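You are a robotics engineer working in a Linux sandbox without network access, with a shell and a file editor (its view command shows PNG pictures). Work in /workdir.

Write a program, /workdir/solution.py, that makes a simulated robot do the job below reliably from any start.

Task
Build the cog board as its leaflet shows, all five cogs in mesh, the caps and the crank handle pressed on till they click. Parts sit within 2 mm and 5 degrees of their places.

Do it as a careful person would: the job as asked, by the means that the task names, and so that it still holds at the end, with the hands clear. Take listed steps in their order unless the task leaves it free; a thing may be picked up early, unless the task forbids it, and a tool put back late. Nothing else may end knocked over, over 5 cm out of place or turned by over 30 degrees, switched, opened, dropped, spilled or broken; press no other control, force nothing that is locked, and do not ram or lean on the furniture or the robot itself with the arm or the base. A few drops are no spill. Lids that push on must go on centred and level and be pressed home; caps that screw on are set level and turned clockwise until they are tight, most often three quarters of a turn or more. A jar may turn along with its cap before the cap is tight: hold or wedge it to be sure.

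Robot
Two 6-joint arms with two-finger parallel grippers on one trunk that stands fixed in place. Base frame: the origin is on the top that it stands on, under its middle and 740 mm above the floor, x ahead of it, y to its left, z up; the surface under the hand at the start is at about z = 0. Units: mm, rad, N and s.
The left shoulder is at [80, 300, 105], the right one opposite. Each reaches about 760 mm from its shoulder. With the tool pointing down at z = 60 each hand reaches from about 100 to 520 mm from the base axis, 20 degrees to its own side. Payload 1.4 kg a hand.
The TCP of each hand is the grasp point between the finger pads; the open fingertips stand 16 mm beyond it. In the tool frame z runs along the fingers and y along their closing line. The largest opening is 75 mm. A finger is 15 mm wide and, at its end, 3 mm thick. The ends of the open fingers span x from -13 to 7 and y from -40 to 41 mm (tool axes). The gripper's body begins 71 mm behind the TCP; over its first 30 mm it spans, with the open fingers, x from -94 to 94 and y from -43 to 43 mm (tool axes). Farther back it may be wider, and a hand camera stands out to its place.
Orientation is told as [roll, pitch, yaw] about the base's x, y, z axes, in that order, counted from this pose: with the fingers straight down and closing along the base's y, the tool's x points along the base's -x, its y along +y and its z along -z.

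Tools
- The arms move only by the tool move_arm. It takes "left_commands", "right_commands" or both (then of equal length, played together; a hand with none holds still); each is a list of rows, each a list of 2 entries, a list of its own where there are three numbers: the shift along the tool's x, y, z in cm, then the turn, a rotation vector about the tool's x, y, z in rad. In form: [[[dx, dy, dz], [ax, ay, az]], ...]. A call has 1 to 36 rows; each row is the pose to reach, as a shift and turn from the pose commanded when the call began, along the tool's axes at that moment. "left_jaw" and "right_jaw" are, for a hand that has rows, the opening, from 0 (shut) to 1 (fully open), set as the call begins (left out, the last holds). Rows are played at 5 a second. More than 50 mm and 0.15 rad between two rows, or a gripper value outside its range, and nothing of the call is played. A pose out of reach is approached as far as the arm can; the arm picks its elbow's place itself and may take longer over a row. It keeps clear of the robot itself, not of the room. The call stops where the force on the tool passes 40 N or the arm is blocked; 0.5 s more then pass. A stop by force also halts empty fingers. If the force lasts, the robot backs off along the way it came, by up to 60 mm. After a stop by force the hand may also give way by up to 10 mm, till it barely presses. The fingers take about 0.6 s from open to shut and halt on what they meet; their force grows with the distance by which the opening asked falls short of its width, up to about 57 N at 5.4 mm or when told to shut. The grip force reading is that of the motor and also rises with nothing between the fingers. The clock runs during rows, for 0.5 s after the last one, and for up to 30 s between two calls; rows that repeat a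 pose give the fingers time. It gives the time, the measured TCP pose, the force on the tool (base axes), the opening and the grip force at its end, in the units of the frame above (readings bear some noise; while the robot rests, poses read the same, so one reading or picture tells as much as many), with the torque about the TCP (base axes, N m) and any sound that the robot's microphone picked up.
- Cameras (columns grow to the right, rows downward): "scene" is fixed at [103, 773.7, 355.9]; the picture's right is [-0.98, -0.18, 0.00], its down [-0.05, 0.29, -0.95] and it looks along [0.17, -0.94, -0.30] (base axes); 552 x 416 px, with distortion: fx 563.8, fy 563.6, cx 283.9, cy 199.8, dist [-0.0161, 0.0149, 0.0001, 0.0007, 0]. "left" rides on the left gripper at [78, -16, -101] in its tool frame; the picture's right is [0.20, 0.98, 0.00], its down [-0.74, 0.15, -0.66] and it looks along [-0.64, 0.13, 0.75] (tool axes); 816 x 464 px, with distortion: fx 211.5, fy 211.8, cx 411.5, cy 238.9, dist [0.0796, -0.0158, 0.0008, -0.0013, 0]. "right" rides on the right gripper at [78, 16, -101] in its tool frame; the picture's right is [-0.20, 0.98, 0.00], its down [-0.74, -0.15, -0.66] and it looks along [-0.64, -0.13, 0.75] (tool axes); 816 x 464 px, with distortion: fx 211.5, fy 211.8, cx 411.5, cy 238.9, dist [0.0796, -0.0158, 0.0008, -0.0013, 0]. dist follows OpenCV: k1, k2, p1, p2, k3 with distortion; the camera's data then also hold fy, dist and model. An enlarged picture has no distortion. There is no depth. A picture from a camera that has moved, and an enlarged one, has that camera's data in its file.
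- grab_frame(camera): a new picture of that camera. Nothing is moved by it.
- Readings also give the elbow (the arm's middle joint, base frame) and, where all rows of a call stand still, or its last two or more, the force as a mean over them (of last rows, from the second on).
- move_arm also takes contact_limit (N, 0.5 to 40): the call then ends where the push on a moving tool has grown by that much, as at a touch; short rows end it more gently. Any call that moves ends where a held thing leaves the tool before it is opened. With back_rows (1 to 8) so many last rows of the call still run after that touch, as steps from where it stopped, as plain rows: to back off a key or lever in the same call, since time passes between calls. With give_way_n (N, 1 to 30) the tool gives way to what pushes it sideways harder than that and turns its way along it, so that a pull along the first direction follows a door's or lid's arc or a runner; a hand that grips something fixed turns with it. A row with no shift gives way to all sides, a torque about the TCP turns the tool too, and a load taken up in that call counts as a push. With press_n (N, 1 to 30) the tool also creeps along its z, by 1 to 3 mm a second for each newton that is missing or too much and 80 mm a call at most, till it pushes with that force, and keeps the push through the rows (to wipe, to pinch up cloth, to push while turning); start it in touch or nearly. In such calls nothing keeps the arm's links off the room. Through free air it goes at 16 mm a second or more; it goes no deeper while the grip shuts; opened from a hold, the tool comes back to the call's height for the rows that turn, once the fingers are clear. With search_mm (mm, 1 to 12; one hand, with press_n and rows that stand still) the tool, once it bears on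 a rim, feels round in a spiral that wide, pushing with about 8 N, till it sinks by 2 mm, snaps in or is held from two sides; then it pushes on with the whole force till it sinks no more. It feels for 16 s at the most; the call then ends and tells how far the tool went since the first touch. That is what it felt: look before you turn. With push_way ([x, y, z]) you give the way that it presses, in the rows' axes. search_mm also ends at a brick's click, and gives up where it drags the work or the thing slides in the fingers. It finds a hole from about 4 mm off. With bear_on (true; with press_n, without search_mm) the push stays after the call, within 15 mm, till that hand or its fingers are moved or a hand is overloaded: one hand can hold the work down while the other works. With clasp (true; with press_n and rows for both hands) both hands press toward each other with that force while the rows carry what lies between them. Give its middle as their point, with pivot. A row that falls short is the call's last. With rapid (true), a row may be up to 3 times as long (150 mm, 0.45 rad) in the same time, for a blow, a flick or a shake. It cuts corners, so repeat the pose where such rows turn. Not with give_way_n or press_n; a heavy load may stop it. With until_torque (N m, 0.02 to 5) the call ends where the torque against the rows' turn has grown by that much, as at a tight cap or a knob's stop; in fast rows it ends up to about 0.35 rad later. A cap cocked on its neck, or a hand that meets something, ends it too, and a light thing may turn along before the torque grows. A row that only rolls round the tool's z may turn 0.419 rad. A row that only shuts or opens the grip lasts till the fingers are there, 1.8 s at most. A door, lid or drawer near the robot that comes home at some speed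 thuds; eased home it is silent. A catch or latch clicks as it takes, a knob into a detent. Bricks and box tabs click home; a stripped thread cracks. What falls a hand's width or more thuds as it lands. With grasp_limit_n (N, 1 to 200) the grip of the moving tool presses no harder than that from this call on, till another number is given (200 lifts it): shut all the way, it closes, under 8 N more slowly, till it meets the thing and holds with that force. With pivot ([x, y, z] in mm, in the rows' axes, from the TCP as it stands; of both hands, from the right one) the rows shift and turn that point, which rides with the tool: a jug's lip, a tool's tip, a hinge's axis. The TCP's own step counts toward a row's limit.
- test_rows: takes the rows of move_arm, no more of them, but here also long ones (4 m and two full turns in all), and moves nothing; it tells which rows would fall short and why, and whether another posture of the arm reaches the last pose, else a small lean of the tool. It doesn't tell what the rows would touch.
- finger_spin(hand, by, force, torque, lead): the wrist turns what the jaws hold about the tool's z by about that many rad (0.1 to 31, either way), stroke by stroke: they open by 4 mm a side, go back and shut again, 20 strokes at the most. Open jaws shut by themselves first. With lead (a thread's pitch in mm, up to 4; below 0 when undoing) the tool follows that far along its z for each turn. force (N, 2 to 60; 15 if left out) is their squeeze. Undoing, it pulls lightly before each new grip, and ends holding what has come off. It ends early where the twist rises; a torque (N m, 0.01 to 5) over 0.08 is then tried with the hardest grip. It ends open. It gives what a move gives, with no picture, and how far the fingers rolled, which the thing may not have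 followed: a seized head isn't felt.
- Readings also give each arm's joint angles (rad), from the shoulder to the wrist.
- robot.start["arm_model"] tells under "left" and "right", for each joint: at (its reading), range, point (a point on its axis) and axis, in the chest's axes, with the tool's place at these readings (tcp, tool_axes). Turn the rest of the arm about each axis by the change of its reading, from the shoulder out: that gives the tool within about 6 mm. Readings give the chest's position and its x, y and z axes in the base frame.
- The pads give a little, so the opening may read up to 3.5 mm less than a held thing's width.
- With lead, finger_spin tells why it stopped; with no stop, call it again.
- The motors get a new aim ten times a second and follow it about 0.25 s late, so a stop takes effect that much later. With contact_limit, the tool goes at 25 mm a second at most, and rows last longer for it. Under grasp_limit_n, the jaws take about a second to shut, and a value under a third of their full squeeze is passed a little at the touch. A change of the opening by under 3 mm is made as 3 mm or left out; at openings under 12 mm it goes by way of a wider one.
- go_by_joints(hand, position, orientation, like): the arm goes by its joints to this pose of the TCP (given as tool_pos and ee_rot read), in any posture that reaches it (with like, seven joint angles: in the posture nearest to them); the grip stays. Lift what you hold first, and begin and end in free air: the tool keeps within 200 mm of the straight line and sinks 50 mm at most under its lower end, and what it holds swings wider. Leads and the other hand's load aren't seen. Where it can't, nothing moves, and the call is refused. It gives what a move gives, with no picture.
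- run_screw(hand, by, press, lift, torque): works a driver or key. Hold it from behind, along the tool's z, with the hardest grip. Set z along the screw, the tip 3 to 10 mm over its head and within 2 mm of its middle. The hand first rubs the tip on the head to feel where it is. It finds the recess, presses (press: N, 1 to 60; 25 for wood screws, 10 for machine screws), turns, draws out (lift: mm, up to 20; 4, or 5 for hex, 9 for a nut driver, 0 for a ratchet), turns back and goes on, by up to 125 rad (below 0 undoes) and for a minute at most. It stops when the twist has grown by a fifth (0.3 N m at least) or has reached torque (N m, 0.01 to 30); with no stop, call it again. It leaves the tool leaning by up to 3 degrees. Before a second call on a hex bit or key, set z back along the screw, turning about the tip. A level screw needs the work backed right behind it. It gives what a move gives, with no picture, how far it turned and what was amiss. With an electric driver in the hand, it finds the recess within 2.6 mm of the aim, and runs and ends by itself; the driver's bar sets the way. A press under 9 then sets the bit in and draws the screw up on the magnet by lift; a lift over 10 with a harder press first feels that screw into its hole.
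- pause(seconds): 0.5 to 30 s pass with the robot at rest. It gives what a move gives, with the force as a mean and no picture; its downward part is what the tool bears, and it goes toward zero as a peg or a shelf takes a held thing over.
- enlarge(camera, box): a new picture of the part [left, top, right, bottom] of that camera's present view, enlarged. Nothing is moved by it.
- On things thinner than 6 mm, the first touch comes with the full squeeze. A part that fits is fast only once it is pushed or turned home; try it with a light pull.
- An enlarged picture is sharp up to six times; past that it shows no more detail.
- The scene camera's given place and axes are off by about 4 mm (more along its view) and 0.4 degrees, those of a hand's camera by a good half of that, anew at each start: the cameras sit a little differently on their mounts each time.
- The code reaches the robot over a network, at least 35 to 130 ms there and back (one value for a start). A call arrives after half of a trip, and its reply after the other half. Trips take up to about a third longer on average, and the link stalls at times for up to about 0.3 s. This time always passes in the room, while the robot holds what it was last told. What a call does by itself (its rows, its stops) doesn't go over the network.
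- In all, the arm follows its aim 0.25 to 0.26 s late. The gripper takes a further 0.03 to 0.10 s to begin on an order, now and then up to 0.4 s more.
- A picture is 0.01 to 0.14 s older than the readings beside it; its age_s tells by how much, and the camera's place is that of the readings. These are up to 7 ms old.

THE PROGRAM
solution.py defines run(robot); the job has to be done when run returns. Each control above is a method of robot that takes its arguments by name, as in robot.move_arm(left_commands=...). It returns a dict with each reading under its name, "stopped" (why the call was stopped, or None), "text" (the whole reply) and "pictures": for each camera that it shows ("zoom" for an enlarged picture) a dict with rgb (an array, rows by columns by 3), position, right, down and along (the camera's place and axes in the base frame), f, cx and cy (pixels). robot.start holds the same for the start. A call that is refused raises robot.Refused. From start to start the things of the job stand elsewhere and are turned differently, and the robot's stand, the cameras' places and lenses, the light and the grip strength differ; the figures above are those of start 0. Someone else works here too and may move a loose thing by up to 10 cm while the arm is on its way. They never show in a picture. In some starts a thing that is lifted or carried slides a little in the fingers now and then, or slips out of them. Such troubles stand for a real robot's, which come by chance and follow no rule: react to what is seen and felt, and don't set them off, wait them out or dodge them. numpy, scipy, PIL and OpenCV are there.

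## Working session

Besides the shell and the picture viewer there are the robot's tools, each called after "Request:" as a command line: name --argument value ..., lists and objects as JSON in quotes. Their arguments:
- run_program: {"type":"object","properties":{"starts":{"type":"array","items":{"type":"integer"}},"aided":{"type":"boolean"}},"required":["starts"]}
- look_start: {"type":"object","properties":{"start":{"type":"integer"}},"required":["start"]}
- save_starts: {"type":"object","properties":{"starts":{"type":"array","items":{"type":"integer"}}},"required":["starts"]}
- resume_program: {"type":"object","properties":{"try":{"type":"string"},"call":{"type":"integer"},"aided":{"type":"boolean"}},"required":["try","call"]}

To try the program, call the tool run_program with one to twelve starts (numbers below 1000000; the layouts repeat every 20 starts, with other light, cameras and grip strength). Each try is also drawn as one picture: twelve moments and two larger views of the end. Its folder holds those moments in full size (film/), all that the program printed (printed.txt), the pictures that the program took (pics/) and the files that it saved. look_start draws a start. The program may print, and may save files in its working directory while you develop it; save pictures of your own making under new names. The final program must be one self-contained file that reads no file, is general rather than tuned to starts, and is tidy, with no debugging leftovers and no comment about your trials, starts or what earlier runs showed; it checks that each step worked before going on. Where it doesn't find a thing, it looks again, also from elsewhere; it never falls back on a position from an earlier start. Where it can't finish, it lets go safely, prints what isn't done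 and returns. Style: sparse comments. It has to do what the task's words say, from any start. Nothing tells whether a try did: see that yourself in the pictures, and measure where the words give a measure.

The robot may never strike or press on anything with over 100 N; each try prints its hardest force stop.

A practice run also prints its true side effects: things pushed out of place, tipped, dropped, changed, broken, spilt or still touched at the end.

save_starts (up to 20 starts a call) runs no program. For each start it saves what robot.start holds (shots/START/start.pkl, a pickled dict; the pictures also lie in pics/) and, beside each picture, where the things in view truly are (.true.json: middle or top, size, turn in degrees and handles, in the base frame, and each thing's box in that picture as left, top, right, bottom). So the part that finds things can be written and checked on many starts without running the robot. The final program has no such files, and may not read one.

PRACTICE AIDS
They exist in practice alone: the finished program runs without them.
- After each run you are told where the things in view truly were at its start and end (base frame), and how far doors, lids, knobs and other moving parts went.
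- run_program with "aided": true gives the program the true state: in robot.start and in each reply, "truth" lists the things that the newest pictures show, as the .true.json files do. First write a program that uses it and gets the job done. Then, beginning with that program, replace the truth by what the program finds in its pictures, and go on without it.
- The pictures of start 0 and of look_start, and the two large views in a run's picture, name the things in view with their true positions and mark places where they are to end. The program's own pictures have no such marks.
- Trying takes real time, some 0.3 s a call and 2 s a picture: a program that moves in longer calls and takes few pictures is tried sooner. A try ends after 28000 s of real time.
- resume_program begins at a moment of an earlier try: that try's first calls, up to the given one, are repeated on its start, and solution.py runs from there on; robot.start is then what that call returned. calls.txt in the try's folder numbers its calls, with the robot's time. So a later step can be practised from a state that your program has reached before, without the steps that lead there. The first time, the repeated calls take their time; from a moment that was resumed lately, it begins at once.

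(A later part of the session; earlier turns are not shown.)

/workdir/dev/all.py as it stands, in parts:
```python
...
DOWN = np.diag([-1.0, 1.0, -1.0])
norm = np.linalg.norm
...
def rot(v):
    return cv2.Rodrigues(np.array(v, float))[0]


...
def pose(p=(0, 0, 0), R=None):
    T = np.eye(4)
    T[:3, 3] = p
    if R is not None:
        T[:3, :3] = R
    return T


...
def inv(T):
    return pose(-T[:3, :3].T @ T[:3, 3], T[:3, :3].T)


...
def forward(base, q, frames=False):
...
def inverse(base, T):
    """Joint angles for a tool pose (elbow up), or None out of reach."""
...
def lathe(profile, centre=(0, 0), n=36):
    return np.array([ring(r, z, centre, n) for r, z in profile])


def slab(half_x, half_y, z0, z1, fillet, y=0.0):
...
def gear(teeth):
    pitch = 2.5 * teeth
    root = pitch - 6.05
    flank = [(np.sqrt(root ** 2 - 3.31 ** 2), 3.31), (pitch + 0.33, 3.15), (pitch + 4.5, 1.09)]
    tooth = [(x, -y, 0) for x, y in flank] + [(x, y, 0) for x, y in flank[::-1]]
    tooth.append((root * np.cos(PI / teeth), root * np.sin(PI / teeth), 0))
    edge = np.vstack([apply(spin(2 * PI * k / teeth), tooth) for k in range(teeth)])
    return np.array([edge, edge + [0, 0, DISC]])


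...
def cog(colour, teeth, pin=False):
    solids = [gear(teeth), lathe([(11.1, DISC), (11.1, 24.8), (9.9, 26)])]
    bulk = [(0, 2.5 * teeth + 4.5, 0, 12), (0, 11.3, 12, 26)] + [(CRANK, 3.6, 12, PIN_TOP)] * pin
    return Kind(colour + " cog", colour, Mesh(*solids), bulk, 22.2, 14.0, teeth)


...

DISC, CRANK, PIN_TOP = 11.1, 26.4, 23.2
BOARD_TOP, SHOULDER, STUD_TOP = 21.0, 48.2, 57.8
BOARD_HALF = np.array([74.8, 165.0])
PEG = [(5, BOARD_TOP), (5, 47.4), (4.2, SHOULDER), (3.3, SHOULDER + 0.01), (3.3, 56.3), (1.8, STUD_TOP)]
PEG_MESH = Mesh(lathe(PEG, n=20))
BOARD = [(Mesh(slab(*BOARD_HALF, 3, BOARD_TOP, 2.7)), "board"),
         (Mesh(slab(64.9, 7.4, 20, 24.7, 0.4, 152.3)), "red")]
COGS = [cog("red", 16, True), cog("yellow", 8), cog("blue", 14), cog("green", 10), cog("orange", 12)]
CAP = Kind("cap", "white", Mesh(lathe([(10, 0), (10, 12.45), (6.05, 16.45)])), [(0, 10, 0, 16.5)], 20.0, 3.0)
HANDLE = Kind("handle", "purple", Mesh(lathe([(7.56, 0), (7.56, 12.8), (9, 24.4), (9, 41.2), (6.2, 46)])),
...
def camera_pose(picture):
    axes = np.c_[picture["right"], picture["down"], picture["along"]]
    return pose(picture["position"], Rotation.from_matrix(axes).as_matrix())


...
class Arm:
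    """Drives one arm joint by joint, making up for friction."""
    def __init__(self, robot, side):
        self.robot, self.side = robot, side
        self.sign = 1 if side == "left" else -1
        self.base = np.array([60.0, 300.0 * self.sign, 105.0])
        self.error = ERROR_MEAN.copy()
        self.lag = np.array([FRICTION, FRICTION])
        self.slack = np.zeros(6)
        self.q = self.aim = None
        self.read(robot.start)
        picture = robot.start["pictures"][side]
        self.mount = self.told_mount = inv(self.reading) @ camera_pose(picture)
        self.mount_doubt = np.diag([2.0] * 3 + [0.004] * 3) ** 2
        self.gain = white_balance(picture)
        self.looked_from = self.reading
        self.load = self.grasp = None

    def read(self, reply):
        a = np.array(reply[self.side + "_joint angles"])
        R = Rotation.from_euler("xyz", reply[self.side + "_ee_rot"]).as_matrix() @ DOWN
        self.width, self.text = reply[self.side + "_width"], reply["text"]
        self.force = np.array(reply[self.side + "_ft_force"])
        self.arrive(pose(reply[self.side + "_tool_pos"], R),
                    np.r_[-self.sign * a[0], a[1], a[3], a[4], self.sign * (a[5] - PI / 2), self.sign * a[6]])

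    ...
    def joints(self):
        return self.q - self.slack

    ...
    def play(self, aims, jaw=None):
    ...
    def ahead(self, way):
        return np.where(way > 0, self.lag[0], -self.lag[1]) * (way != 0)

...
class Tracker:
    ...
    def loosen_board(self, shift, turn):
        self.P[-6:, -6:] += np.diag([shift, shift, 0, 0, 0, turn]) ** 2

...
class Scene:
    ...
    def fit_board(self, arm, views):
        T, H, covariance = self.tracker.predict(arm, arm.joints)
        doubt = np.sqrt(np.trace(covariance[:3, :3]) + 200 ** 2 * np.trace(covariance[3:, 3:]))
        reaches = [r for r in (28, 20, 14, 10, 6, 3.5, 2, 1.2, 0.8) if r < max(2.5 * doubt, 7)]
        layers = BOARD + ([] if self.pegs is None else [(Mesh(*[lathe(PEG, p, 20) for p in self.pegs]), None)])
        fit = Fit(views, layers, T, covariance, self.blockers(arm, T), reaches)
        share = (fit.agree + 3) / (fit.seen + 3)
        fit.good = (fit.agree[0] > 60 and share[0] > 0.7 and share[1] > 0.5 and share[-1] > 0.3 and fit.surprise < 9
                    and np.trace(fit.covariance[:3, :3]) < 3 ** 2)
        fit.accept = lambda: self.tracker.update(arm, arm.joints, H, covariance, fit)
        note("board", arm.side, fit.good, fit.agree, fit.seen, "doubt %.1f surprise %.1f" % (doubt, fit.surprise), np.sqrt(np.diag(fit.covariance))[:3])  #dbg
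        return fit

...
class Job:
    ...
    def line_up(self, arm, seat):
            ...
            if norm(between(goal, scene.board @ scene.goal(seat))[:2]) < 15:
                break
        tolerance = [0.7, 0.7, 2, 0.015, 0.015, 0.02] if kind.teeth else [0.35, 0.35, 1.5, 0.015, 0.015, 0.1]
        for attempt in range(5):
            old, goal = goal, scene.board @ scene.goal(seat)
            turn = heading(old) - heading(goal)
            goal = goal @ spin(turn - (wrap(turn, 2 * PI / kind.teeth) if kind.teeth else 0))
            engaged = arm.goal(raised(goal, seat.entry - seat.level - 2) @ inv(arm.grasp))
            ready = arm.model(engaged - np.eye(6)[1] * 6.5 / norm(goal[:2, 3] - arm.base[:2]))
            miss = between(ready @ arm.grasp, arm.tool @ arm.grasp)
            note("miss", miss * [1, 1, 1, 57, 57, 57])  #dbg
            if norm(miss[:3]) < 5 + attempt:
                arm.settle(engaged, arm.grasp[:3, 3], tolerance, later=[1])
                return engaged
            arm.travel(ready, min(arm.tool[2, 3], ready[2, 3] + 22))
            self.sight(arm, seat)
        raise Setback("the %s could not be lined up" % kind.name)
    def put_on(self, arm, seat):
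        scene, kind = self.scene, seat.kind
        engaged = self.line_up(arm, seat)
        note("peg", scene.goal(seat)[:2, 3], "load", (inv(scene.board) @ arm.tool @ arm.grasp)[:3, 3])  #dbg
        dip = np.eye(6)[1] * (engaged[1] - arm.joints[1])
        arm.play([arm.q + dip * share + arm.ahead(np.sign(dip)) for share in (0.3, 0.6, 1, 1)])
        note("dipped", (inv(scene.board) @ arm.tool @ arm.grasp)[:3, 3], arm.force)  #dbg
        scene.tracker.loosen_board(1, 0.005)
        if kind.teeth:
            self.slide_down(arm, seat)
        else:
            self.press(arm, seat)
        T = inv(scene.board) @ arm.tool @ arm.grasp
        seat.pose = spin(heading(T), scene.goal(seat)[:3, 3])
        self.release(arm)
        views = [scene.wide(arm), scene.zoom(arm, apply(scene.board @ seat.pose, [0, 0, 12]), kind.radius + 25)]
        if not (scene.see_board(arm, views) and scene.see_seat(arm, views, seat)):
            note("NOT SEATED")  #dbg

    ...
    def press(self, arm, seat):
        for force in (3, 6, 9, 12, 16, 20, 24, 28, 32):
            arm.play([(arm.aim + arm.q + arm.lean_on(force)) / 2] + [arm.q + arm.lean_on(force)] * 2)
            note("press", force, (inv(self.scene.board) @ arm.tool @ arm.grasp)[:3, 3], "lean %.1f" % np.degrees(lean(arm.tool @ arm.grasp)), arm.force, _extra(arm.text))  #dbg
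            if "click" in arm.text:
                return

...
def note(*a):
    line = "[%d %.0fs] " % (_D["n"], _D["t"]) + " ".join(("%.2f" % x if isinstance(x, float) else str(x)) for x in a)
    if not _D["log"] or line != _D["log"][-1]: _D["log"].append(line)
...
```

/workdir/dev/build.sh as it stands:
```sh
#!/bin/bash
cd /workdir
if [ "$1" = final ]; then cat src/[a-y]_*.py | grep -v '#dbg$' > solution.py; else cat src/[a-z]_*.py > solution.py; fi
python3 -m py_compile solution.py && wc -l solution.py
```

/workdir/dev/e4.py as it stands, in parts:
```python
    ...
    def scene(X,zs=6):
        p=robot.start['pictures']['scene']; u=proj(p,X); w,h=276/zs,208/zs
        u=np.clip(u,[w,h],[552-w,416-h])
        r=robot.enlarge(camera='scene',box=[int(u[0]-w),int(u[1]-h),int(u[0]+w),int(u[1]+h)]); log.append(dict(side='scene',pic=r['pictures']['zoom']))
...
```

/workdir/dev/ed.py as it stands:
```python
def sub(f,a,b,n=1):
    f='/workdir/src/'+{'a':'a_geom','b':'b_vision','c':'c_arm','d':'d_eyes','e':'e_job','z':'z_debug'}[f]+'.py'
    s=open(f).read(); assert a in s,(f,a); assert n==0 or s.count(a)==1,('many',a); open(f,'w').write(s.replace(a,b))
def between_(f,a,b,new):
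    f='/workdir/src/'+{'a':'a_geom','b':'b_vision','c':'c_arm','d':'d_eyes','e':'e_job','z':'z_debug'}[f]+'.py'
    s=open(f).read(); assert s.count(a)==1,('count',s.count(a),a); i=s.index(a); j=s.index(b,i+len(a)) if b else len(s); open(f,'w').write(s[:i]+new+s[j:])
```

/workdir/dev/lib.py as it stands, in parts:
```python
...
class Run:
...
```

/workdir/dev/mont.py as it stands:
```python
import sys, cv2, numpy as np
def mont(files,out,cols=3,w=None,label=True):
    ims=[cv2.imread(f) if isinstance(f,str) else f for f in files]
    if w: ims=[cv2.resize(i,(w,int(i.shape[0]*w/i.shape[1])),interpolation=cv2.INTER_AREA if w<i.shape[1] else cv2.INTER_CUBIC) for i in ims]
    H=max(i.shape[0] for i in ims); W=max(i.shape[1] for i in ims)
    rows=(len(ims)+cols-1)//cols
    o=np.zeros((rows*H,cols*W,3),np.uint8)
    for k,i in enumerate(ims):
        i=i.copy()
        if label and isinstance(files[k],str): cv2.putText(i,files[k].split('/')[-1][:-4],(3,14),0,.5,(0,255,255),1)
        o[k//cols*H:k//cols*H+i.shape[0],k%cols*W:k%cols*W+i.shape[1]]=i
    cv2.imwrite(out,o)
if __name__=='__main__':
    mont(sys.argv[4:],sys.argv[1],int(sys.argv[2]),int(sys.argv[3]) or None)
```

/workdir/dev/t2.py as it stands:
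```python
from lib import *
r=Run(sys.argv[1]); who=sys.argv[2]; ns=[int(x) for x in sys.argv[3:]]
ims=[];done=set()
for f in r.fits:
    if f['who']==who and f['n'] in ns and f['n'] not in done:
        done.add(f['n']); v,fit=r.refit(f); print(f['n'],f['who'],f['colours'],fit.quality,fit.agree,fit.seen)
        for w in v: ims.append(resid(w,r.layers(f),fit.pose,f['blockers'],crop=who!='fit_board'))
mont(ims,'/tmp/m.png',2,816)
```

```bash
cd /workdir/dev && cp shape1.pkl shape0.pkl && python3 - <<'EOF'
from ed import *
sub('b',"root = pitch - 6.05","root = pitch - 6.1")
sub('b',"[(np.sqrt(root ** 2 - 3.31 ** 2), 3.31), (pitch + 0.33, 3.15), (pitch + 4.5, 1.09)]","[(np.sqrt(root ** 2 - 3.35 ** 2), 3.35), (pitch + 0.3, 3.12), (pitch + 4.4, 1.08)]")
sub('b',"np.array([edge, edge + [0, 0, DISC]])","np.array([edge - [0, 0, 0.3], edge + [0, 0, DISC]])")
sub('b',"lathe([(11.1, DISC), (11.1, 24.8), (9.9, 26)])","lathe([(11, DISC), (11, 24.8), (10.6, 25.2)])")
sub('b',"bulk, 22.2, 14.0, teeth","bulk, 22.0, 14.0, teeth")
sub('b',"DISC, CRANK, PIN_TOP = 11.1,","DISC, CRANK, PIN_TOP = 10.7,")
sub('b',"21.0, 48.2, 57.8","21.0, 48.3, 57.6")
sub('b',"[74.8, 165.0]","[75.0, 165.0]")
sub('b',"(3.3, SHOULDER + 0.01), (3.3, 56.3), (1.8, STUD_TOP)","(3.35, SHOULDER + 0.01), (3.35, 56), (1.75, STUD_TOP)")
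sub('b',"BOARD_TOP, 2.7)","BOARD_TOP, 3.1)")
sub('b',"slab(64.9, 7.4, 20, 24.7, 0.4, 152.3)","slab(65.1, 7.5, 20, 24.6, 1.2, 152.5)")
sub('b',"lathe([(10, 0), (10, 12.45), (6.05, 16.45)])","lathe([(10, 0), (10, 12.45), (6, 16.6)])")
sub('d',"share[0] > 0.7 and share[1] > 0.5 and share[-1] > 0.3","share[0] > 0.7 and share[1] > 0.3 and share[-1] > 0.3")
sub('c',"""        self.width, self.text = reply[self.side + "_width"], reply["text"]
""","""        self.width, self.text = reply[self.side + "_width"], reply["text"]
        self.snapped |= "snap" in self.text or "click" in self.text
""")
sub('c',"        self.q = self.aim = None\n","        self.q = self.aim = None\n        self.snapped = False\n")
sub('e',"* 6.5 / norm","* 11 / norm")
between_('e',"        dip = np.eye(6)","        scene.tracker.loosen_board(1","""        arm.snapped = False
        for _ in range(3):
            dip = np.eye(6)[1] * (engaged[1] - arm.joints[1])
            if dip[1] > 0.003:
                arm.play([arm.q + dip * share + arm.ahead(np.sign(dip)) for share in (0.3, 0.6, 0.9, 1.1, 1.1)])
                note("dipped", (inv(scene.board) @ arm.tool @ arm.grasp)[:3, 3], arm.force)  #dbg
""")
sub('e',"(3, 6, 9, 12, 16, 20, 24, 28, 32)","(4, 6, 9, 12, 15, 18, 21, 24)")
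sub('e',"""if "click" in arm.text:""","if arm.snapped:")
EOF
cd .. && dev/build.sh
```

```text
1608 solution.py
```

Request:
run_program --starts '[2,7,8,16]'

```text
start 2: the program ran to its end; ended at 401 s after 323 calls; force stops 0; side effects: cog handle is still touched; picture: runs/012_start2/film.png
truly, at the start (base frame, mm): cog board middle [290.0, -130.0, 29.0], turned -90.0 degrees; red cog middle [275.0, 150.0, 17.0], turned 142.0 degrees; yellow cog middle [259.0, -473.0, 17.0], turned 162.0 degrees; blue cog middle [405.0, 145.0, 17.0], turned 68.0 degrees; green cog middle [149.0, -405.0, 13.0], turned 4.0 degrees; orange cog middle [353.0, -406.0, 17.0], turned -1.0 degrees; white peg cap middle [250.0, 237.0, 13.0], turned -90.0 degrees; white peg cap middle [310.0, 237.0, 13.0], turned -90.0 degrees; white peg cap middle [370.0, 237.0, 13.0], turned -90.0 degrees; white peg cap middle [360.0, -496.0, 13.0], turned -85.0 degrees; white peg cap middle [435.0, -395.0, 13.0], turned -85.0 degrees; purple crank handle middle [443.0, -484.0, 27.0], turned -85.0 degrees; big cog tray middle [340.0, 175.0, 6.0], turned -90.0 degrees; small cog tray middle [351.0, -447.0, 6.0], turned -85.0 degrees; cog board leaflet middle [595.0, 16.0, 133.0], turned -93.0 degrees
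truly, at the end (base frame, mm): cog board middle [290.0, -130.0, 29.0], turned -90.0 degrees; red cog middle [281.0, -39.0, 34.0], turned -90.0 degrees; yellow cog middle [310.0, -93.0, 34.0], turned -28.0 degrees; blue cog middle [282.0, -142.0, 34.0], turned 46.0 degrees; green cog middle [314.0, -193.0, 34.0], turned 66.0 degrees; orange cog middle [287.0, -241.0, 34.0], turned 40.0 degrees; white peg cap middle [281.0, -39.0, 57.0], turned -150.0 degrees; white peg cap middle [310.0, -93.0, 57.0], turned -129.0 degrees; white peg cap middle [282.0, -141.0, 57.0], turned -138.0 degrees; white peg cap middle [286.0, -242.0, 57.0], turned -45.0 degrees; white peg cap middle [314.0, -193.0, 57.0], turned 27.0 degrees; purple crank handle middle [458.0, -403.0, 101.0], turned -41.0 degrees; small cog tray middle [351.0, -447.0, 6.0], turned -85.0 degrees; big cog tray middle [340.0, 175.0, 6.0], turned -90.0 degrees; wooden posting box middle [770.0, -500.0, 410.0], turned 0.0 degrees; cog board leaflet middle [595.0, 16.0, 133.0], turned -93.0 degrees
truly, parts that move: posting box door turns from 0 (shut) to 110 (open) degrees: 0 at the start, 0 to 0 on the way, 0 at the end
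the right arm was stopped: stopped in row 19 (right hand): the arm was blocked (forearm on something outside); the commanded pose is now the measured one
Not done: the right arm was stopped: stopped in row 19 (right hand): the arm was blocked (forearm on something outside); the commanded pose is now the measured one
calls 323 cpu 21 filled 10 notseated 0

start 7: the program ran to its end; ended at 400 s after 338 calls; force stops 0; side effects: cog handle is still touched; picture: runs/012_start7/film.png
truly, at the start (base frame, mm): cog board middle [290.0, -130.0, 29.0], turned -90.0 degrees; red cog middle [275.0, 150.0, 17.0], turned 142.0 degrees; yellow cog middle [127.0, -482.0, 13.0], turned 49.0 degrees; blue cog middle [405.0, 145.0, 17.0], turned 68.0 degrees; green cog middle [275.0, -488.0, 17.0], turned -81.0 degrees; orange cog middle [362.0, -410.0, 17.0], turned -7.0 degrees; white peg cap middle [250.0, 237.0, 13.0], turned -90.0 degrees; white peg cap middle [310.0, 237.0, 13.0], turned -90.0 degrees; white peg cap middle [370.0, 237.0, 13.0], turned -90.0 degrees; white peg cap middle [360.0, -500.0, 13.0], turned -91.0 degrees; white peg cap middle [445.0, -406.0, 13.0], turned -91.0 degrees; purple crank handle middle [443.0, -496.0, 27.0], turned -91.0 degrees; big cog tray middle [340.0, 175.0, 6.0], turned -90.0 degrees; small cog tray middle [356.0, -450.0, 6.0], turned -91.0 degrees; cog board leaflet middle [603.0, 17.0, 133.0], turned -88.0 degrees
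truly, at the end (base frame, mm): cog board middle [290.0, -130.0, 29.0], turned -90.0 degrees; red cog middle [280.0, -39.0, 34.0], turned -90.0 degrees; yellow cog middle [310.0, -93.0, 34.0], turned -120.0 degrees; blue cog middle [282.0, -141.0, 34.0], turned 47.0 degrees; green cog middle [314.0, -193.0, 34.0], turned -79.0 degrees; orange cog middle [286.0, -242.0, 34.0], turned 42.0 degrees; white peg cap middle [282.0, -141.0, 57.0], turned -169.0 degrees; white peg cap middle [310.0, -93.0, 57.0], turned -140.0 degrees; white peg cap middle [281.0, -39.0, 57.0], turned -126.0 degrees; white peg cap middle [314.0, -193.0, 57.0], turned -53.0 degrees; purple crank handle middle [466.0, -418.0, 100.0], turned -54.0 degrees; small cog tray middle [356.0, -450.0, 6.0], turned -91.0 degrees; big cog tray middle [340.0, 175.0, 6.0], turned -90.0 degrees; wooden posting box middle [770.0, -500.0, 410.0], turned 0.0 degrees
the cap is not between the fingers
the right arm was stopped: stopped in row 18 (right hand): the arm was blocked (forearm on something outside); the commanded pose is now the measured one
Not done: the right arm was stopped: stopped in row 18 (right hand): the arm was blocked (forearm on something outside); the commanded pose is now the measured one
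calls 338 cpu 21 filled 10 notseated 0

start 8: the program ran to its end; ended at 435 s after 373 calls; force stops 0; side effects: none; picture: runs/012_start8/film.png
truly, at the start (base frame, mm): cog board middle [240.0, 70.0, 29.0], turned -90.0 degrees; red cog middle [225.0, 350.0, 17.0], turned 142.0 degrees; yellow cog middle [221.0, -192.0, 17.0], turned -160.0 degrees; blue cog middle [355.0, 345.0, 17.0], turned 68.0 degrees; green cog middle [217.0, -282.0, 17.0], turned -86.0 degrees; orange cog middle [310.0, -211.0, 17.0], turned -12.0 degrees; white peg cap middle [200.0, 437.0, 13.0], turned -90.0 degrees; white peg cap middle [260.0, 437.0, 13.0], turned -90.0 degrees; white peg cap middle [320.0, 437.0, 13.0], turned -90.0 degrees; white peg cap middle [301.0, -301.0, 13.0], turned -96.0 degrees; white peg cap middle [393.0, -215.0, 13.0], turned -96.0 degrees; purple crank handle middle [384.0, -304.0, 27.0], turned -96.0 degrees; small cog tray middle [301.0, -251.0, 6.0], turned -96.0 degrees; big cog tray middle [290.0, 375.0, 6.0], turned -90.0 degrees; cog board leaflet middle [540.0, 172.0, 133.0], turned -91.0 degrees
truly, at the end (base frame, mm): cog board middle [240.0, 70.0, 29.0], turned -90.0 degrees; red cog middle [231.0, 161.0, 34.0], turned -91.0 degrees; yellow cog middle [259.0, 107.0, 34.0], turned -118.0 degrees; blue cog middle [232.0, 59.0, 34.0], turned -5.0 degrees; green cog middle [264.0, 7.0, 34.0], turned 66.0 degrees; orange cog middle [236.0, -42.0, 34.0], turned 40.0 degrees; white peg cap middle [232.0, 59.0, 57.0], turned 151.0 degrees; white peg cap middle [260.0, 107.0, 57.0], turned -170.0 degrees; white peg cap middle [231.0, 161.0, 57.0], turned -160.0 degrees; white peg cap middle [236.0, -42.0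, 57.0], turned -36.0 degrees; purple crank handle middle [230.0, 134.0, 56.0], turned -1.0 degrees; big cog tray middle [290.0, 375.0, 6.0], turned -90.0 degrees; small cog tray middle [301.0, -251.0, 6.0], turned -96.0 degrees; cog board leaflet middle [540.0, 172.0, 133.0], turned -91.0 degrees
calls 373 cpu 23 filled 11 notseated 0

start 16: the program ran to its end; ended at 69 s after 53 calls; force stops 0; side effects: none; picture: runs/012_start16/film.png
truly, at the start (base frame, mm): cog board middle [290.0, -80.0, 29.0], turned -90.0 degrees; red cog middle [275.0, 200.0, 17.0], turned 142.0 degrees; yellow cog middle [255.0, -330.0, 17.0], turned -154.0 degrees; blue cog middle [405.0, 195.0, 17.0], turned 68.0 degrees; green cog middle [238.0, -446.0, 17.0], turned -39.0 degrees; orange cog middle [345.0, -340.0, 17.0], turned -6.0 degrees; white peg cap middle [250.0, 287.0, 13.0], turned -90.0 degrees; white peg cap middle [310.0, 287.0, 13.0], turned -90.0 degrees; white peg cap middle [370.0, 287.0, 13.0], turned -90.0 degrees; white peg cap middle [345.0, -430.0, 13.0], turned -90.0 degrees; white peg cap middle [428.0, -335.0, 13.0], turned -90.0 degrees; purple crank handle middle [428.0, -425.0, 27.0], turned -90.0 degrees; big cog tray middle [340.0, 225.0, 6.0], turned -90.0 degrees; small cog tray middle [340.0, -380.0, 6.0], turned -90.0 degrees; cog board leaflet middle [599.0, 26.0, 133.0], turned -87.0 degrees
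truly, at the end (base frame, mm): cog board middle [290.0, -80.0, 29.0], turned -90.0 degrees; red cog middle [275.0, 200.0, 17.0], turned 142.0 degrees; yellow cog middle [255.0, -330.0, 17.0], turned -154.0 degrees; blue cog middle [405.0, 195.0, 17.0], turned 68.0 degrees; green cog middle [238.0, -446.0, 17.0], turned -39.0 degrees; orange cog middle [345.0, -340.0, 17.0], turned -6.0 degrees; white peg cap middle [250.0, 287.0, 13.0], turned -90.0 degrees; white peg cap middle [310.0, 287.0, 13.0], turned -90.0 degrees; white peg cap middle [370.0, 287.0, 13.0], turned -90.0 degrees; white peg cap middle [345.0, -430.0, 13.0], turned -90.0 degrees; white peg cap middle [428.0, -335.0, 13.0], turned -90.0 degrees; purple crank handle middle [428.0, -425.0, 27.0], turned -90.0 degrees; big cog tray middle [340.0, 225.0, 6.0], turned -90.0 degrees; small cog tray middle [340.0, -380.0, 6.0], turned -90.0 degrees; cog board leaflet middle [599.0, 26.0, 133.0], turned -87.0 degrees
the left arm fell short of its aim
the left arm fell short of its aim
the left arm fell short of its aim
Not done: gave up
calls 53 cpu 10 filled 0 notseated 0
```

```bash
cd /workdir && sed -n '/===== handle/,$p' runs/012_start2/log.txt | cut -c1-200; sed -n '/===== handle/,$p' runs/012_start8/log.txt | cut -c1-200; sed -n '/===== red/,$p' runs/012_start16/log.txt | cut -c1-200; grep -h -A3 -B3 "posting" shots/2/pics/*.true.json | head -40; grep -l posting shots/*/pics/*.true.json
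```

```text
[312 382s] ===== handle
[312 382s] route handle True 2.1 right 270 0.15 [ 440.02 -490.07    2.  ]
[315 388s] measure handle 0.96 [188] [ 440.87 -489.39    4.69] lean 0.6 [0.06 0.29 0.55]
[317 390s] measure handle 0.95 [236] [ 440.16 -489.3     2.92] lean 1.0 [0.05 0.14 0.36]
[320 394s] grip handle 16.30 [ 4.95  0.21 43.16]
[320 394s] turn 18 0.8
[321 399s] REPLY stopped in row 19 (right hand): the arm was blocked (forearm on something outside); the commanded pose is now the measured one ['the right forearm leant on something, up to 36 N', 'ha
[331 386s] ===== handle
[331 386s] route handle True 2.5 right 0 0.42 [ 394.55 -300.86    2.  ]
[334 390s] measure handle 0.96 [206] [ 383.33 -305.21    4.56] lean 1.3 [0.06 0.35 0.46]
[334 390s] route handle True 2.2 right 0 0.30 [ 383.33 -305.21    4.56]
[337 392s] measure handle 0.97 [204] [ 384.12 -305.79    4.76] lean 1.1 [0.06 0.32 0.54]
[339 394s] measure handle 0.98 [253] [ 384.21 -305.54    3.55] lean 1.2 [0.05 0.13 0.29]
[342 397s] grip handle 16.40 [10.83  0.68 42.71]
[342 397s] turn 9 1.6
[345 403s] load handle 0.95 [87] surprise 1.5 [-0.79 -0.58  0.05 -0.36  0.04  1.78] [0.08 0.22 0.52]
[345 403s] board right True [453 177   0] [453 177   0] doubt 1.8 surprise 3.7 [0.07 0.12 0.11]
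[345 403s] measure red cog 0.95 [370] [230.44 162.3   20.86] lean 0.1 [0.04 0.1  0.22]
[345 403s] seat red cog [-0.35 -0.11 -0.16] lean 0.1 turn -0.1
[345 403s] miss [-5.38  4.9  38.58 -0.59  1.33 -1.08]
[348 405s] load handle 0.96 [118] surprise 0.4 [ 0.13 -0.05 -0.38  0.04 -0.18 -0.06] [0.06 0.19 0.45]
[348 405s] board right True [418 173   0] [487 173   0] doubt 1.2 surprise 1.3 [0.06 0.1  0.1 ]
[348 405s] measure red cog 0.95 [378] [230.29 162.3   20.91] lean 0.1 [0.04 0.06 0.18]
[348 405s] seat red cog [-0.29 -0.11 -0.1 ] lean 0.1 turn 0.0
[348 405s] miss [ 1.89 -1.35 -6.2  -0.47  0.16  0.36]
[351 407s] load handle 0.95 [115] surprise 0.3 [-0.02  0.03  0.08 -0.03  0.08  0.27] [0.06 0.19 0.44]
[351 407s] board right True [426 178   0] [492 178   0] doubt 0.8 surprise 4.6 [0.06 0.09 0.09]
[351 407s] measure red cog 0.93 [384] [229.66 162.51  20.9 ] lean 0.1 [0.03 0.06 0.18]
[351 407s] seat red cog [-0.32 -0.1  -0.12] lean 0.1 turn -0.0
[351 407s] miss [ 0.87  0.13 -2.34 -0.25  0.31 -0.31]
[357 412s] peg [-9.47 64.41] load [-9.4  65.15 48.29]
[358 414s] dipped [-9.66 64.81 47.37] [-0.7 -2.3 -0.5]
[359 416s] dipped [-9.85 64.78 46.4 ] [-1.3 -1.2  0. ]
[360 417s] dipped [-9.77 64.96 46.23] [-0.4 -1.2  0.3]
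[361 418s] press 4 [-10.12  64.03  45.3 ] lean 0.4 [-0.7 -0.2  1. ] []
[362 420s] press 6 [-10.39  62.49  42.61] lean 0.3 [-1.4 -1.6  2. ] []
[363 421s] press 9 [-10.01  61.96  32.53] lean 1.2 [1.  0.8 5.6] []
[364 422s] press 12 [-9.86 61.79 31.66] lean 1.3 [-1.  -2.8 10.1] []
[365 423s] press 15 [-9.9  61.59 30.96] lean 1.4 [-0.1  1.8 16.2] []
[366 424s] press 18 [-9.7  61.65 30.69] lean 1.4 [-0.2  0.6 16.7] []
[367 426s] REPLY None ['heard: snap'] 16.30
[367 426s] press 21 [-9.46 61.32 29.48] lean 1.5 [-2.  -1.1 18.6] ['heard: snap']
[372 430s] board right True [372  99   0] [372  99   0] doubt 2.0 surprise 2.1 [0.07 0.12 0.13]
[372 430s] measure handle 0.95 [223] [228.92 135.07  32.84] lean 0.4 [0.08 0.38 0.42]
[372 430s] seat handle [-0.35 -0.72 -0.17] lean 0.4 turn 0.3
[27 36s] ===== red cog
[27 36s] route red cog True 1.4 left 15 0.15 [279.54 217.56   2.  ]
[31 42s] measure red cog 0.99 [617] [277.26 213.44   3.58] lean 4.8 [0.02 0.06 0.12]
[31 42s] route red cog True 2.2 left 270 0.00 [277.26 213.44   3.58]
[34 50s] measure red cog 0.99 [627] [282.68 215.51   9.17] lean 4.8 [0.02 0.05 0.12]
[36 52s] measure red cog 0.99 [469] [281.31 210.66   8.52] lean 5.0 [0.03 0.03 0.11]
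[39 55s] ===== red cog
[39 55s] route red cog True 2.2 left 270 0.00 [281.31 210.66   8.52]
[42 57s] measure red cog 0.98 [632] [283.1  214.28   9.25] lean 4.7 [0.02 0.05 0.12]
[44 59s] measure red cog 0.99 [485] [281.37 210.57   8.63] lean 5.0 [0.03 0.03 0.11]
[47 62s] ===== red cog
[47 62s] route red cog True 2.2 left 270 0.00 [281.37 210.57   8.63]
[50 64s] measure red cog 0.99 [633] [282.73 214.9    9.27] lean 4.8 [0.02 0.05 0.12]
```

View /workdir/runs/012_start2/film.png

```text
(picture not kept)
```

```bash
cd /workdir && sed -n '1,/===== red/p' runs/012_start16/log.txt | cut -c1-250; grep REPLY runs/012_start2/log.txt | grep -v snap | cut -c1-500; grep -B6 -A3 "===== cap" runs/012_start7/log.txt | grep -E "measure cap|=====|route" | cut -c1-200; ls runs/012_start7 | grep white | tr '\n' ' '; cd dev; python3 t2.py 012_start16 fit_board 9 11 13 15
```

```text
[5 6s] mount left 0.94 [121] [-2.87  3.65 -0.45  0.    0.   -0.  ]
[7 7s] mount left 0.98 [400] [-2.79  3.82 -0.17  0.   -0.    0.  ]
[9 10s] board left False [51 36] [51 36] doubt 58.4 surprise 2.0 [1.73 1.58 4.3 ]
[9 10s] board left False [51  0] [51  0] doubt 58.4 surprise 0.7 [2.4  2.28 7.71]
[11 13s] board left False [120  54] [186  58] doubt 56.7 surprise 0.9 [1.04 0.45 1.02]
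[11 13s] board left False [118  24] [192  79] doubt 56.7 surprise 3.0 [0.88 0.36 0.9 ]
[13 16s] board left False [38  8] [138  38] doubt 56.7 surprise 5.0 [9.13 1.44 4.28]
[13 16s] board left False [40  0] [139   0] doubt 56.7 surprise 4.6 [11.53  2.32  4.51]
[14 16s] mount right 0.91 [95] [ 3.65  0.6  -3.8   0.   -0.   -0.  ]
[16 18s] mount right 0.95 [405] [ 4.08  0.71 -4.58  0.   -0.   -0.  ]
[18 22s] board right True [127   0] [127   0] doubt 56.1 surprise 1.7 [1.2  0.72 1.86]
[18 22s] board right False [129   0] [129  72] doubt 56.1 surprise 1.6 [1.18 0.72 1.85]
[20 24s] board right True [218  99] [260 100] doubt 54.9 surprise 2.4 [0.13 0.11 0.23]
[20 24s] board right False [249   1] [260  77] doubt 54.9 surprise 2.5 [0.13 0.11 0.28]
[21 24s] board right True [631 234] [736 237] doubt 2.7 surprise 1.4 [0.04 0.04 0.09]
[23 27s] board right True [145   0] [147   0] doubt 5.6 surprise 4.2 [0.25 0.2  0.59]
[24 27s] board right True [404   0] [406   0] doubt 1.3 surprise 0.8 [0.17 0.17 0.46]
[24 27s] things red 0.91 279 217 | blu 0.85 453 214 | whi 0.90 241 298 | whi 0.85 354 297 | whi 0.81 422 320 | blu 0.86 391 202 | whi 0.85 320 309 | yel 0.89 260 -332 | ora 0.85 349 -339 | whi 0.91 354 -431 | whi 0.89 438 -332 | whi 0.82 528 -170 | p
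[24 27s] pegs [  -9.2    90.17   19.44   36.71   -8.54  -11.89   23.75  -63.42   -4.38 -111.67] [60.65 56.08 60.81 55.85] [1 1 2 1 2]
[26 36s] board right True [199  60] [199  60] doubt 4.0 surprise 3.1 [0.17 0.17 0.29]
[27 36s] board right True [574 173] [574 173] doubt 1.0 surprise 1.3 [0.08 0.08 0.14]
[27 36s] pegs [  -9.09   90.12   19.43   36.41   -8.54  -12.13   23.69  -63.74   -4.38 -111.67] [60.82 56.02 60.85 55.54] [2 2 3 2 2]
[27 36s] ===== red cog
[321 399s] REPLY stopped in row 19 (right hand): the arm was blocked (forearm on something outside); the commanded pose is now the measured one ['the right forearm leant on something, up to 36 N', 'hardest press of base, trunk or arm so far: 35 N', 'stops so far: 1', 'stopped in row 19 (right hand): the arm was blocked (forearm on something outside); the commanded pose is now the measured one'] 16.30
[184 222s] ===== cap over the red cog
[184 222s] route cap True 1.6 left 345 0.15 [372.5  237.71   2.  ]
[188 228s] measure cap 0.97 [145] [367.01 235.22   4.57] lean 0.0 [0.06 0.26 0.49]
[190 230s] measure cap 0.92 [188] [365.08 235.35   4.01] lean 0.1 [0.05 0.07 0.29]
[209 251s] measure cap 0.94 [187] [280.92 -42.5   48.83] lean 0.2 [0.06 0.15 0.37]
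[209 251s] ===== cap over the yellow cog
[209 251s] route cap True 1.9 left 345 0.30 [311.14 236.89   2.  ]
[212 255s] measure cap 0.97 [157] [306.43 234.76   5.72] lean 0.0 [0.06 0.23 0.4 ]
[214 257s] measure cap 0.96 [188] [305.19 234.4    5.02] lean 0.1 [0.05 0.06 0.29]
[234 279s] measure cap 0.96 [189] [309.37 -96.02  48.75] lean 0.2 [0.07 0.13 0.36]
[234 279s] ===== cap over the blue cog
[235 279s] route cap True 2.4 left 15 0.42 [249.91 236.07   2.  ]
[238 283s] measure cap 0.97 [167] [247.   235.21   5.36] lean 0.0 [0.06 0.21 0.36]
[240 285s] measure cap 0.82 [188] [246.1  234.69   5.08] lean 0.1 [0.06 0.07 0.35]
[262 310s] measure cap 0.97 [192] [ 281.39 -144.5    48.86] lean 0.5 [0.07 0.15 0.33]
[262 310s] ===== cap over the green cog
[262 310s] route cap True 2.2 right 270 0.00 [ 455.67 -407.54    2.  ]
[266 319s] measure cap 0.96 [129] [ 450.42 -405.92    5.63] lean 0.1 [0.06 0.27 0.63]
[268 321s] measure cap 0.00 [182] [ 450.42 -405.92    5.63] lean 0.1 [1.5 1.5 1.5]
[268 321s] ===== cap over the green cog
[268 321s] route cap True 1.7 right 270 0.00 [ 450.42 -405.92    5.63]
[271 323s] measure cap 0.96 [131] [ 377.63 -402.68    5.43] lean 0.0 [0.19 0.18 0.53]
[271 323s] route cap True 1.2 right 345 0.00 [ 377.63 -402.68    5.43]
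[297 351s] measure cap 0.95 [183] [ 316.07 -195.67   48.68] lean 0.1 [0.07 0.17 0.44]
[297 351s] ===== cap over the orange cog
[297 351s] route cap True 1.2 right 330 0.00 [ 370.22 -505.64    2.  ]
[300 355s] measure cap 0.96 [133] [ 368.07 -499.77    5.57] lean 0.1 [0.06 0.29 0.61]
[302 357s] measure cap 0.95 [182] [ 367.15 -501.04    5.16] lean 0.1 [0.05 0.07 0.3 ]
d188_47_white.jpg d190_48_white.jpg d209_51_white.jpg d212_52_white.jpg d214_53_white.jpg d234_56_white.jpg d238_57_white.jpg d240_58_white.jpg d262_61_white.jpg d266_62_white.jpg d268_63_white.jpg d271_64_white.jpg d274_65_white.jpg d276_66_white.jpg d297_69_white.jpg d300_70_white.jpg d302_71_white.jpg d327_74_white.jpg 9 fit_board ['board', 'red'] 0.9456521739130435 [51 36] [51 36]
11 fit_board ['board', 'red'] 0.6987951807228916 [120  54] [186  58]
13 fit_board ['board', 'red'] 0.2541436464088398 [38  8] [138  38]
```

View /tmp/m.png

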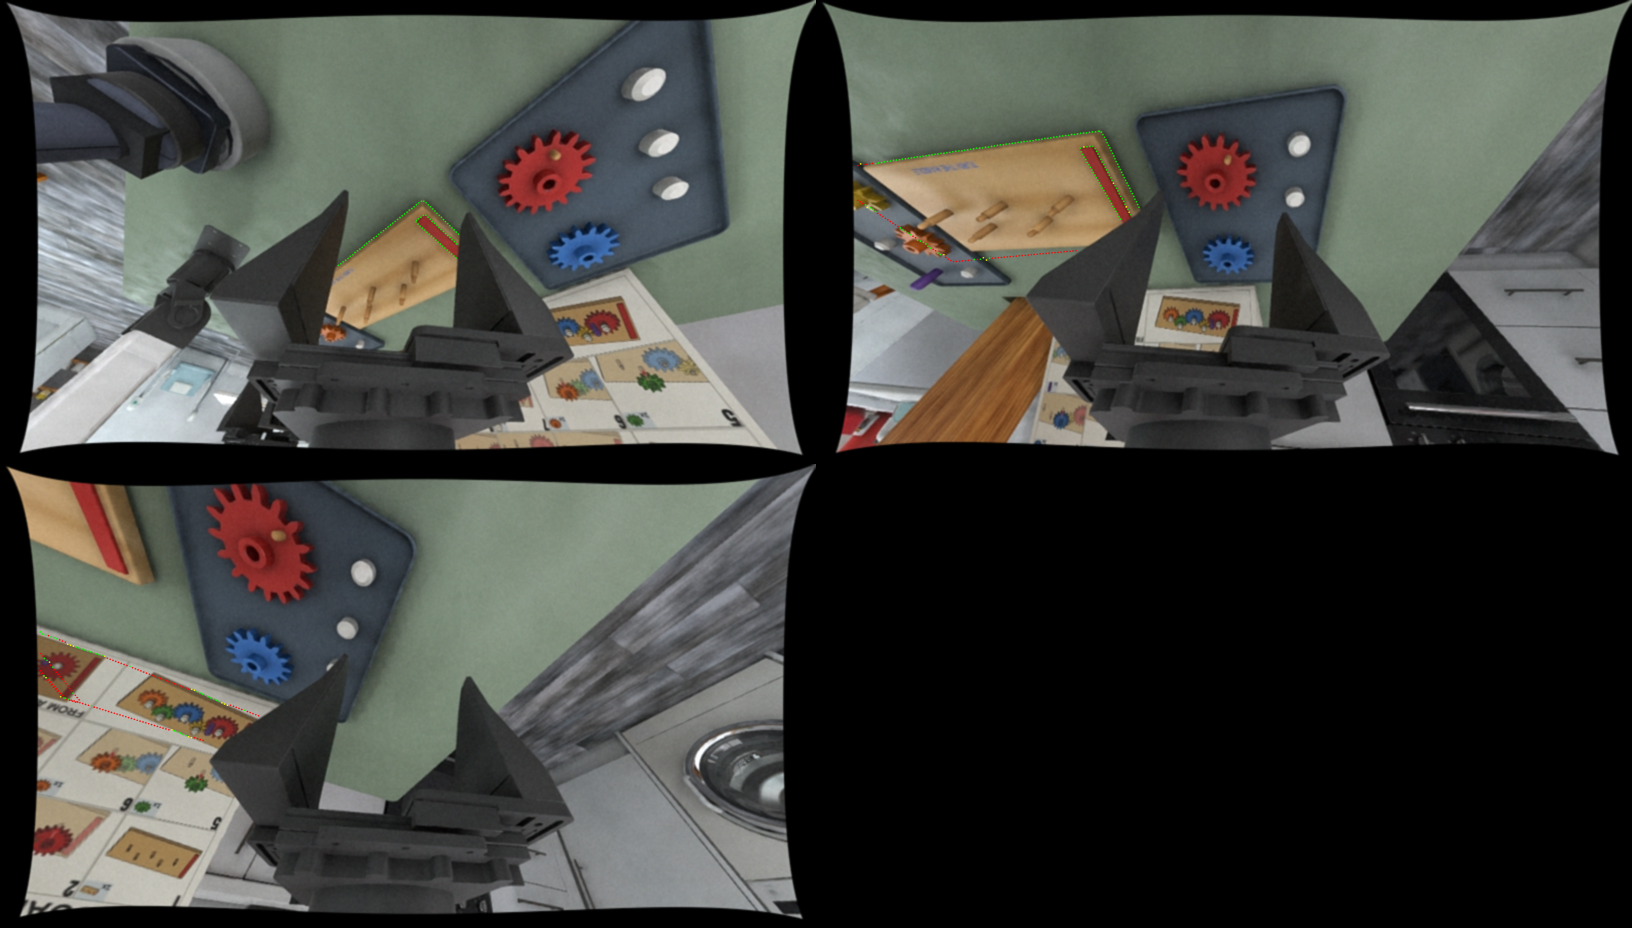

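```bash
cd /workdir/dev && cat > fr.py <<'EOF'
from lib import *
rows=[]
for d in sys.argv[1:]:
    r=Run(d)
    class Rb: start=r.start
    for side in('left','right'):
        a=Arm(Rb,side); aim=None
        for k,(name,kw,out) in enumerate(r.calls):
            if name=='go_by_joints' and kw['hand']==side:
                aim=pose(kw['position'],Rotation.from_euler('xyz',kw['orientation']).as_matrix()@DOWN); a.read(out)
            if name=='move_arm' and side+'_commands' in kw:
                q0=a.q.copy(); aims=[aim@pose(np.array(s)*10,rot(t)) for s,t in kw[side+'_commands']]; Q=[inverse(a.base,T) for T in [aim]+aims]; aim=aims[-1]; a.read(out)
                if any(q is None for q in Q) or out['stopped']: continue
                nxt=r.calls[k+1] if k+1<len(r.calls) else None; ql=a.q
                if nxt and nxt[0] in('grab_frame','enlarge') and nxt[1]['camera']==side: ql=inverse(a.base,camera_pose(list(nxt[2]['pictures'].values())[0])@inv(a.told_mount))
                rows.append(dict(run=r.name,side=side,k=k+1,q0=q0,Q=np.array(Q),q=a.q.copy(),ql=ql,f=a.force,w=a.width,z=a.reading[2,3],jaw=side+'_jaw' in kw))
pickle.dump(rows,open('/tmp/fr.pkl','wb'))
for j in range(6):
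    print('joint',j+1)
    for key in sorted({(x['run'],x['side']) for x in rows}):
        s=''
        for sg in(1,-1):
            L=[];G=[]
            for x in rows:
                if (x['run'],x['side'])!=key or x['z']<75 or len(x['Q'])<5 or abs(x['f'][2])>3: continue
                Q=x['Q'][:,j]; ext=Q[-8:].min() if sg>0 else Q[-8:].max()
                if sg*(Q[-1]-ext)>0.06 and sg*(Q[-1]-Q[-3])>=0: L.append(sg*(Q[-1]-x['ql'][j])*1e3); G.append(norm(forward(np.zeros(3),x['q'])[:2,3]))
            s+='  %+d n%2d %5.1f±%3.1f'%(sg,len(L),np.mean(L),np.std(L)) if L else ''
            if j in(1,2) and len(L)>5: s+=' slope %5.1f'%(np.polyfit(G,L,1)[0]*100)
        print('  ',key,s)
EOF
python3 fr.py 010 012_start2 012_start7 012_start8 2>&1 | grep -v Warn
```

```text
joint 1
   ('010_start1', 'left')   +1 n 4   5.1±1.6  -1 n 5   0.1±4.3
   ('010_start1', 'right')   +1 n 4  -0.5±2.0  -1 n 4   2.2±2.6
   ('012_start2', 'left')   +1 n 5   8.1±1.9  -1 n 7  -0.5±4.0
   ('012_start2', 'right')   +1 n 4   2.3±2.2  -1 n 7   2.6±3.3
   ('012_start7', 'left')   +1 n 3   5.1±2.6  -1 n 7  -0.9±2.8
   ('012_start7', 'right')   +1 n 4   2.2±2.1  -1 n 7   1.5±4.3
   ('012_start8', 'left')   +1 n 7   4.8±3.5  -1 n 5   7.1±3.3
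   ('012_start8', 'right')   +1 n 7   2.8±4.2  -1 n 5   4.8±1.3
joint 2
   ('010_start1', 'left')   +1 n 2   9.8±0.0  -1 n 5  10.0±8.6
   ('010_start1', 'right')   +1 n 3  18.7±7.4  -1 n 3   8.9±7.1
   ('012_start2', 'left')   +1 n 6  18.6±1.9 slope   2.4  -1 n 7  11.1±7.0 slope   6.9
   ('012_start2', 'right')   +1 n 6  12.9±3.4 slope   3.7  -1 n 4  13.3±4.2
   ('012_start7', 'left')   +1 n 4  25.1±4.9  -1 n 8  14.9±9.9 slope   6.3
   ('012_start7', 'right')   +1 n 5  14.3±5.2  -1 n 3  18.6±5.1
   ('012_start8', 'left')   +1 n 3  13.2±1.4  -1 n 7  13.0±4.5 slope  11.9
   ('012_start8', 'right')   +1 n 4  16.1±3.1  -1 n 7  17.2±5.9 slope   5.4
joint 3
   ('010_start1', 'left')   +1 n 5   9.8±3.3  -1 n 4  10.3±11.4
   ('010_start1', 'right')   +1 n 8  12.7±2.6 slope  -0.5  -1 n 6  18.8±8.4 slope   5.5
   ('012_start2', 'left')   +1 n 9  10.2±2.2 slope   1.1  -1 n 7  16.3±5.0 slope  -5.3
   ('012_start2', 'right')   +1 n 7  10.8±2.5 slope  -1.7  -1 n 7  12.7±2.7 slope  -1.6
   ('012_start7', 'left')   +1 n10   9.8±5.5 slope   0.2  -1 n 8  23.5±9.7 slope   5.8
   ('012_start7', 'right')   +1 n 8   8.9±5.9 slope  -4.1  -1 n10  16.3±5.6 slope   5.6
   ('012_start8', 'left')   +1 n 6  11.3±2.8 slope  -3.1  -1 n 6  13.8±2.7 slope   2.8
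   ('012_start8', 'right')   +1 n 9  14.4±2.8 slope   0.2  -1 n 7  10.1±5.8 slope  -5.7
joint 4
   ('010_start1', 'left')   +1 n 5   7.2±3.2  -1 n 4  11.6±4.2
   ('010_start1', 'right')   +1 n 4   9.2±4.4  -1 n 5  15.6±1.2
   ('012_start2', 'left')   +1 n10   9.2±2.9  -1 n 6  12.0±3.3
   ('012_start2', 'right')   +1 n 7   8.7±2.7  -1 n 5   9.9±2.8
   ('012_start7', 'left')   +1 n11  13.8±7.0  -1 n 9  13.8±5.6
   ('012_start7', 'right')   +1 n 8  12.2±4.1  -1 n 5   8.8±1.7
   ('012_start8', 'left')   +1 n 6   8.0±2.1  -1 n 7   8.2±1.6
   ('012_start8', 'right')   +1 n 7   7.6±2.5  -1 n 7  14.5±1.6
joint 5
   ('010_start1', 'left')   +1 n 1   9.7±0.0  -1 n 1   6.5±0.0
   ('010_start1', 'right')   +1 n 1  12.2±0.0  -1 n 1  12.2±0.0
   ('012_start2', 'left')   +1 n 1  11.2±0.0
   ('012_start2', 'right') 
   ('012_start7', 'left')   +1 n 1   8.7±0.0
   ('012_start7', 'right')   -1 n 1   9.7±0.0
   ('012_start8', 'left') 
   ('012_start8', 'right')   +1 n 1   1.9±0.0
joint 6
   ('010_start1', 'left')   +1 n 2   5.8±0.5  -1 n 4  15.0±8.3
   ('010_start1', 'right')   +1 n 1  12.1±0.0  -1 n 3  12.7±3.6
   ('012_start2', 'left')   +1 n 4   8.5±3.0
   ('012_start2', 'right')   +1 n 3  11.3±2.9  -1 n 5  11.4±1.2
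   ('012_start7', 'left')   +1 n 3  15.0±2.6
   ('012_start7', 'right')   +1 n 5  11.2±3.9  -1 n 3  16.1±2.0
   ('012_start8', 'left')   +1 n 1   4.3±0.0  -1 n 4   6.0±1.6
   ('012_start8', 'right')   +1 n 5   6.9±3.0  -1 n 5   9.8±1.2
```

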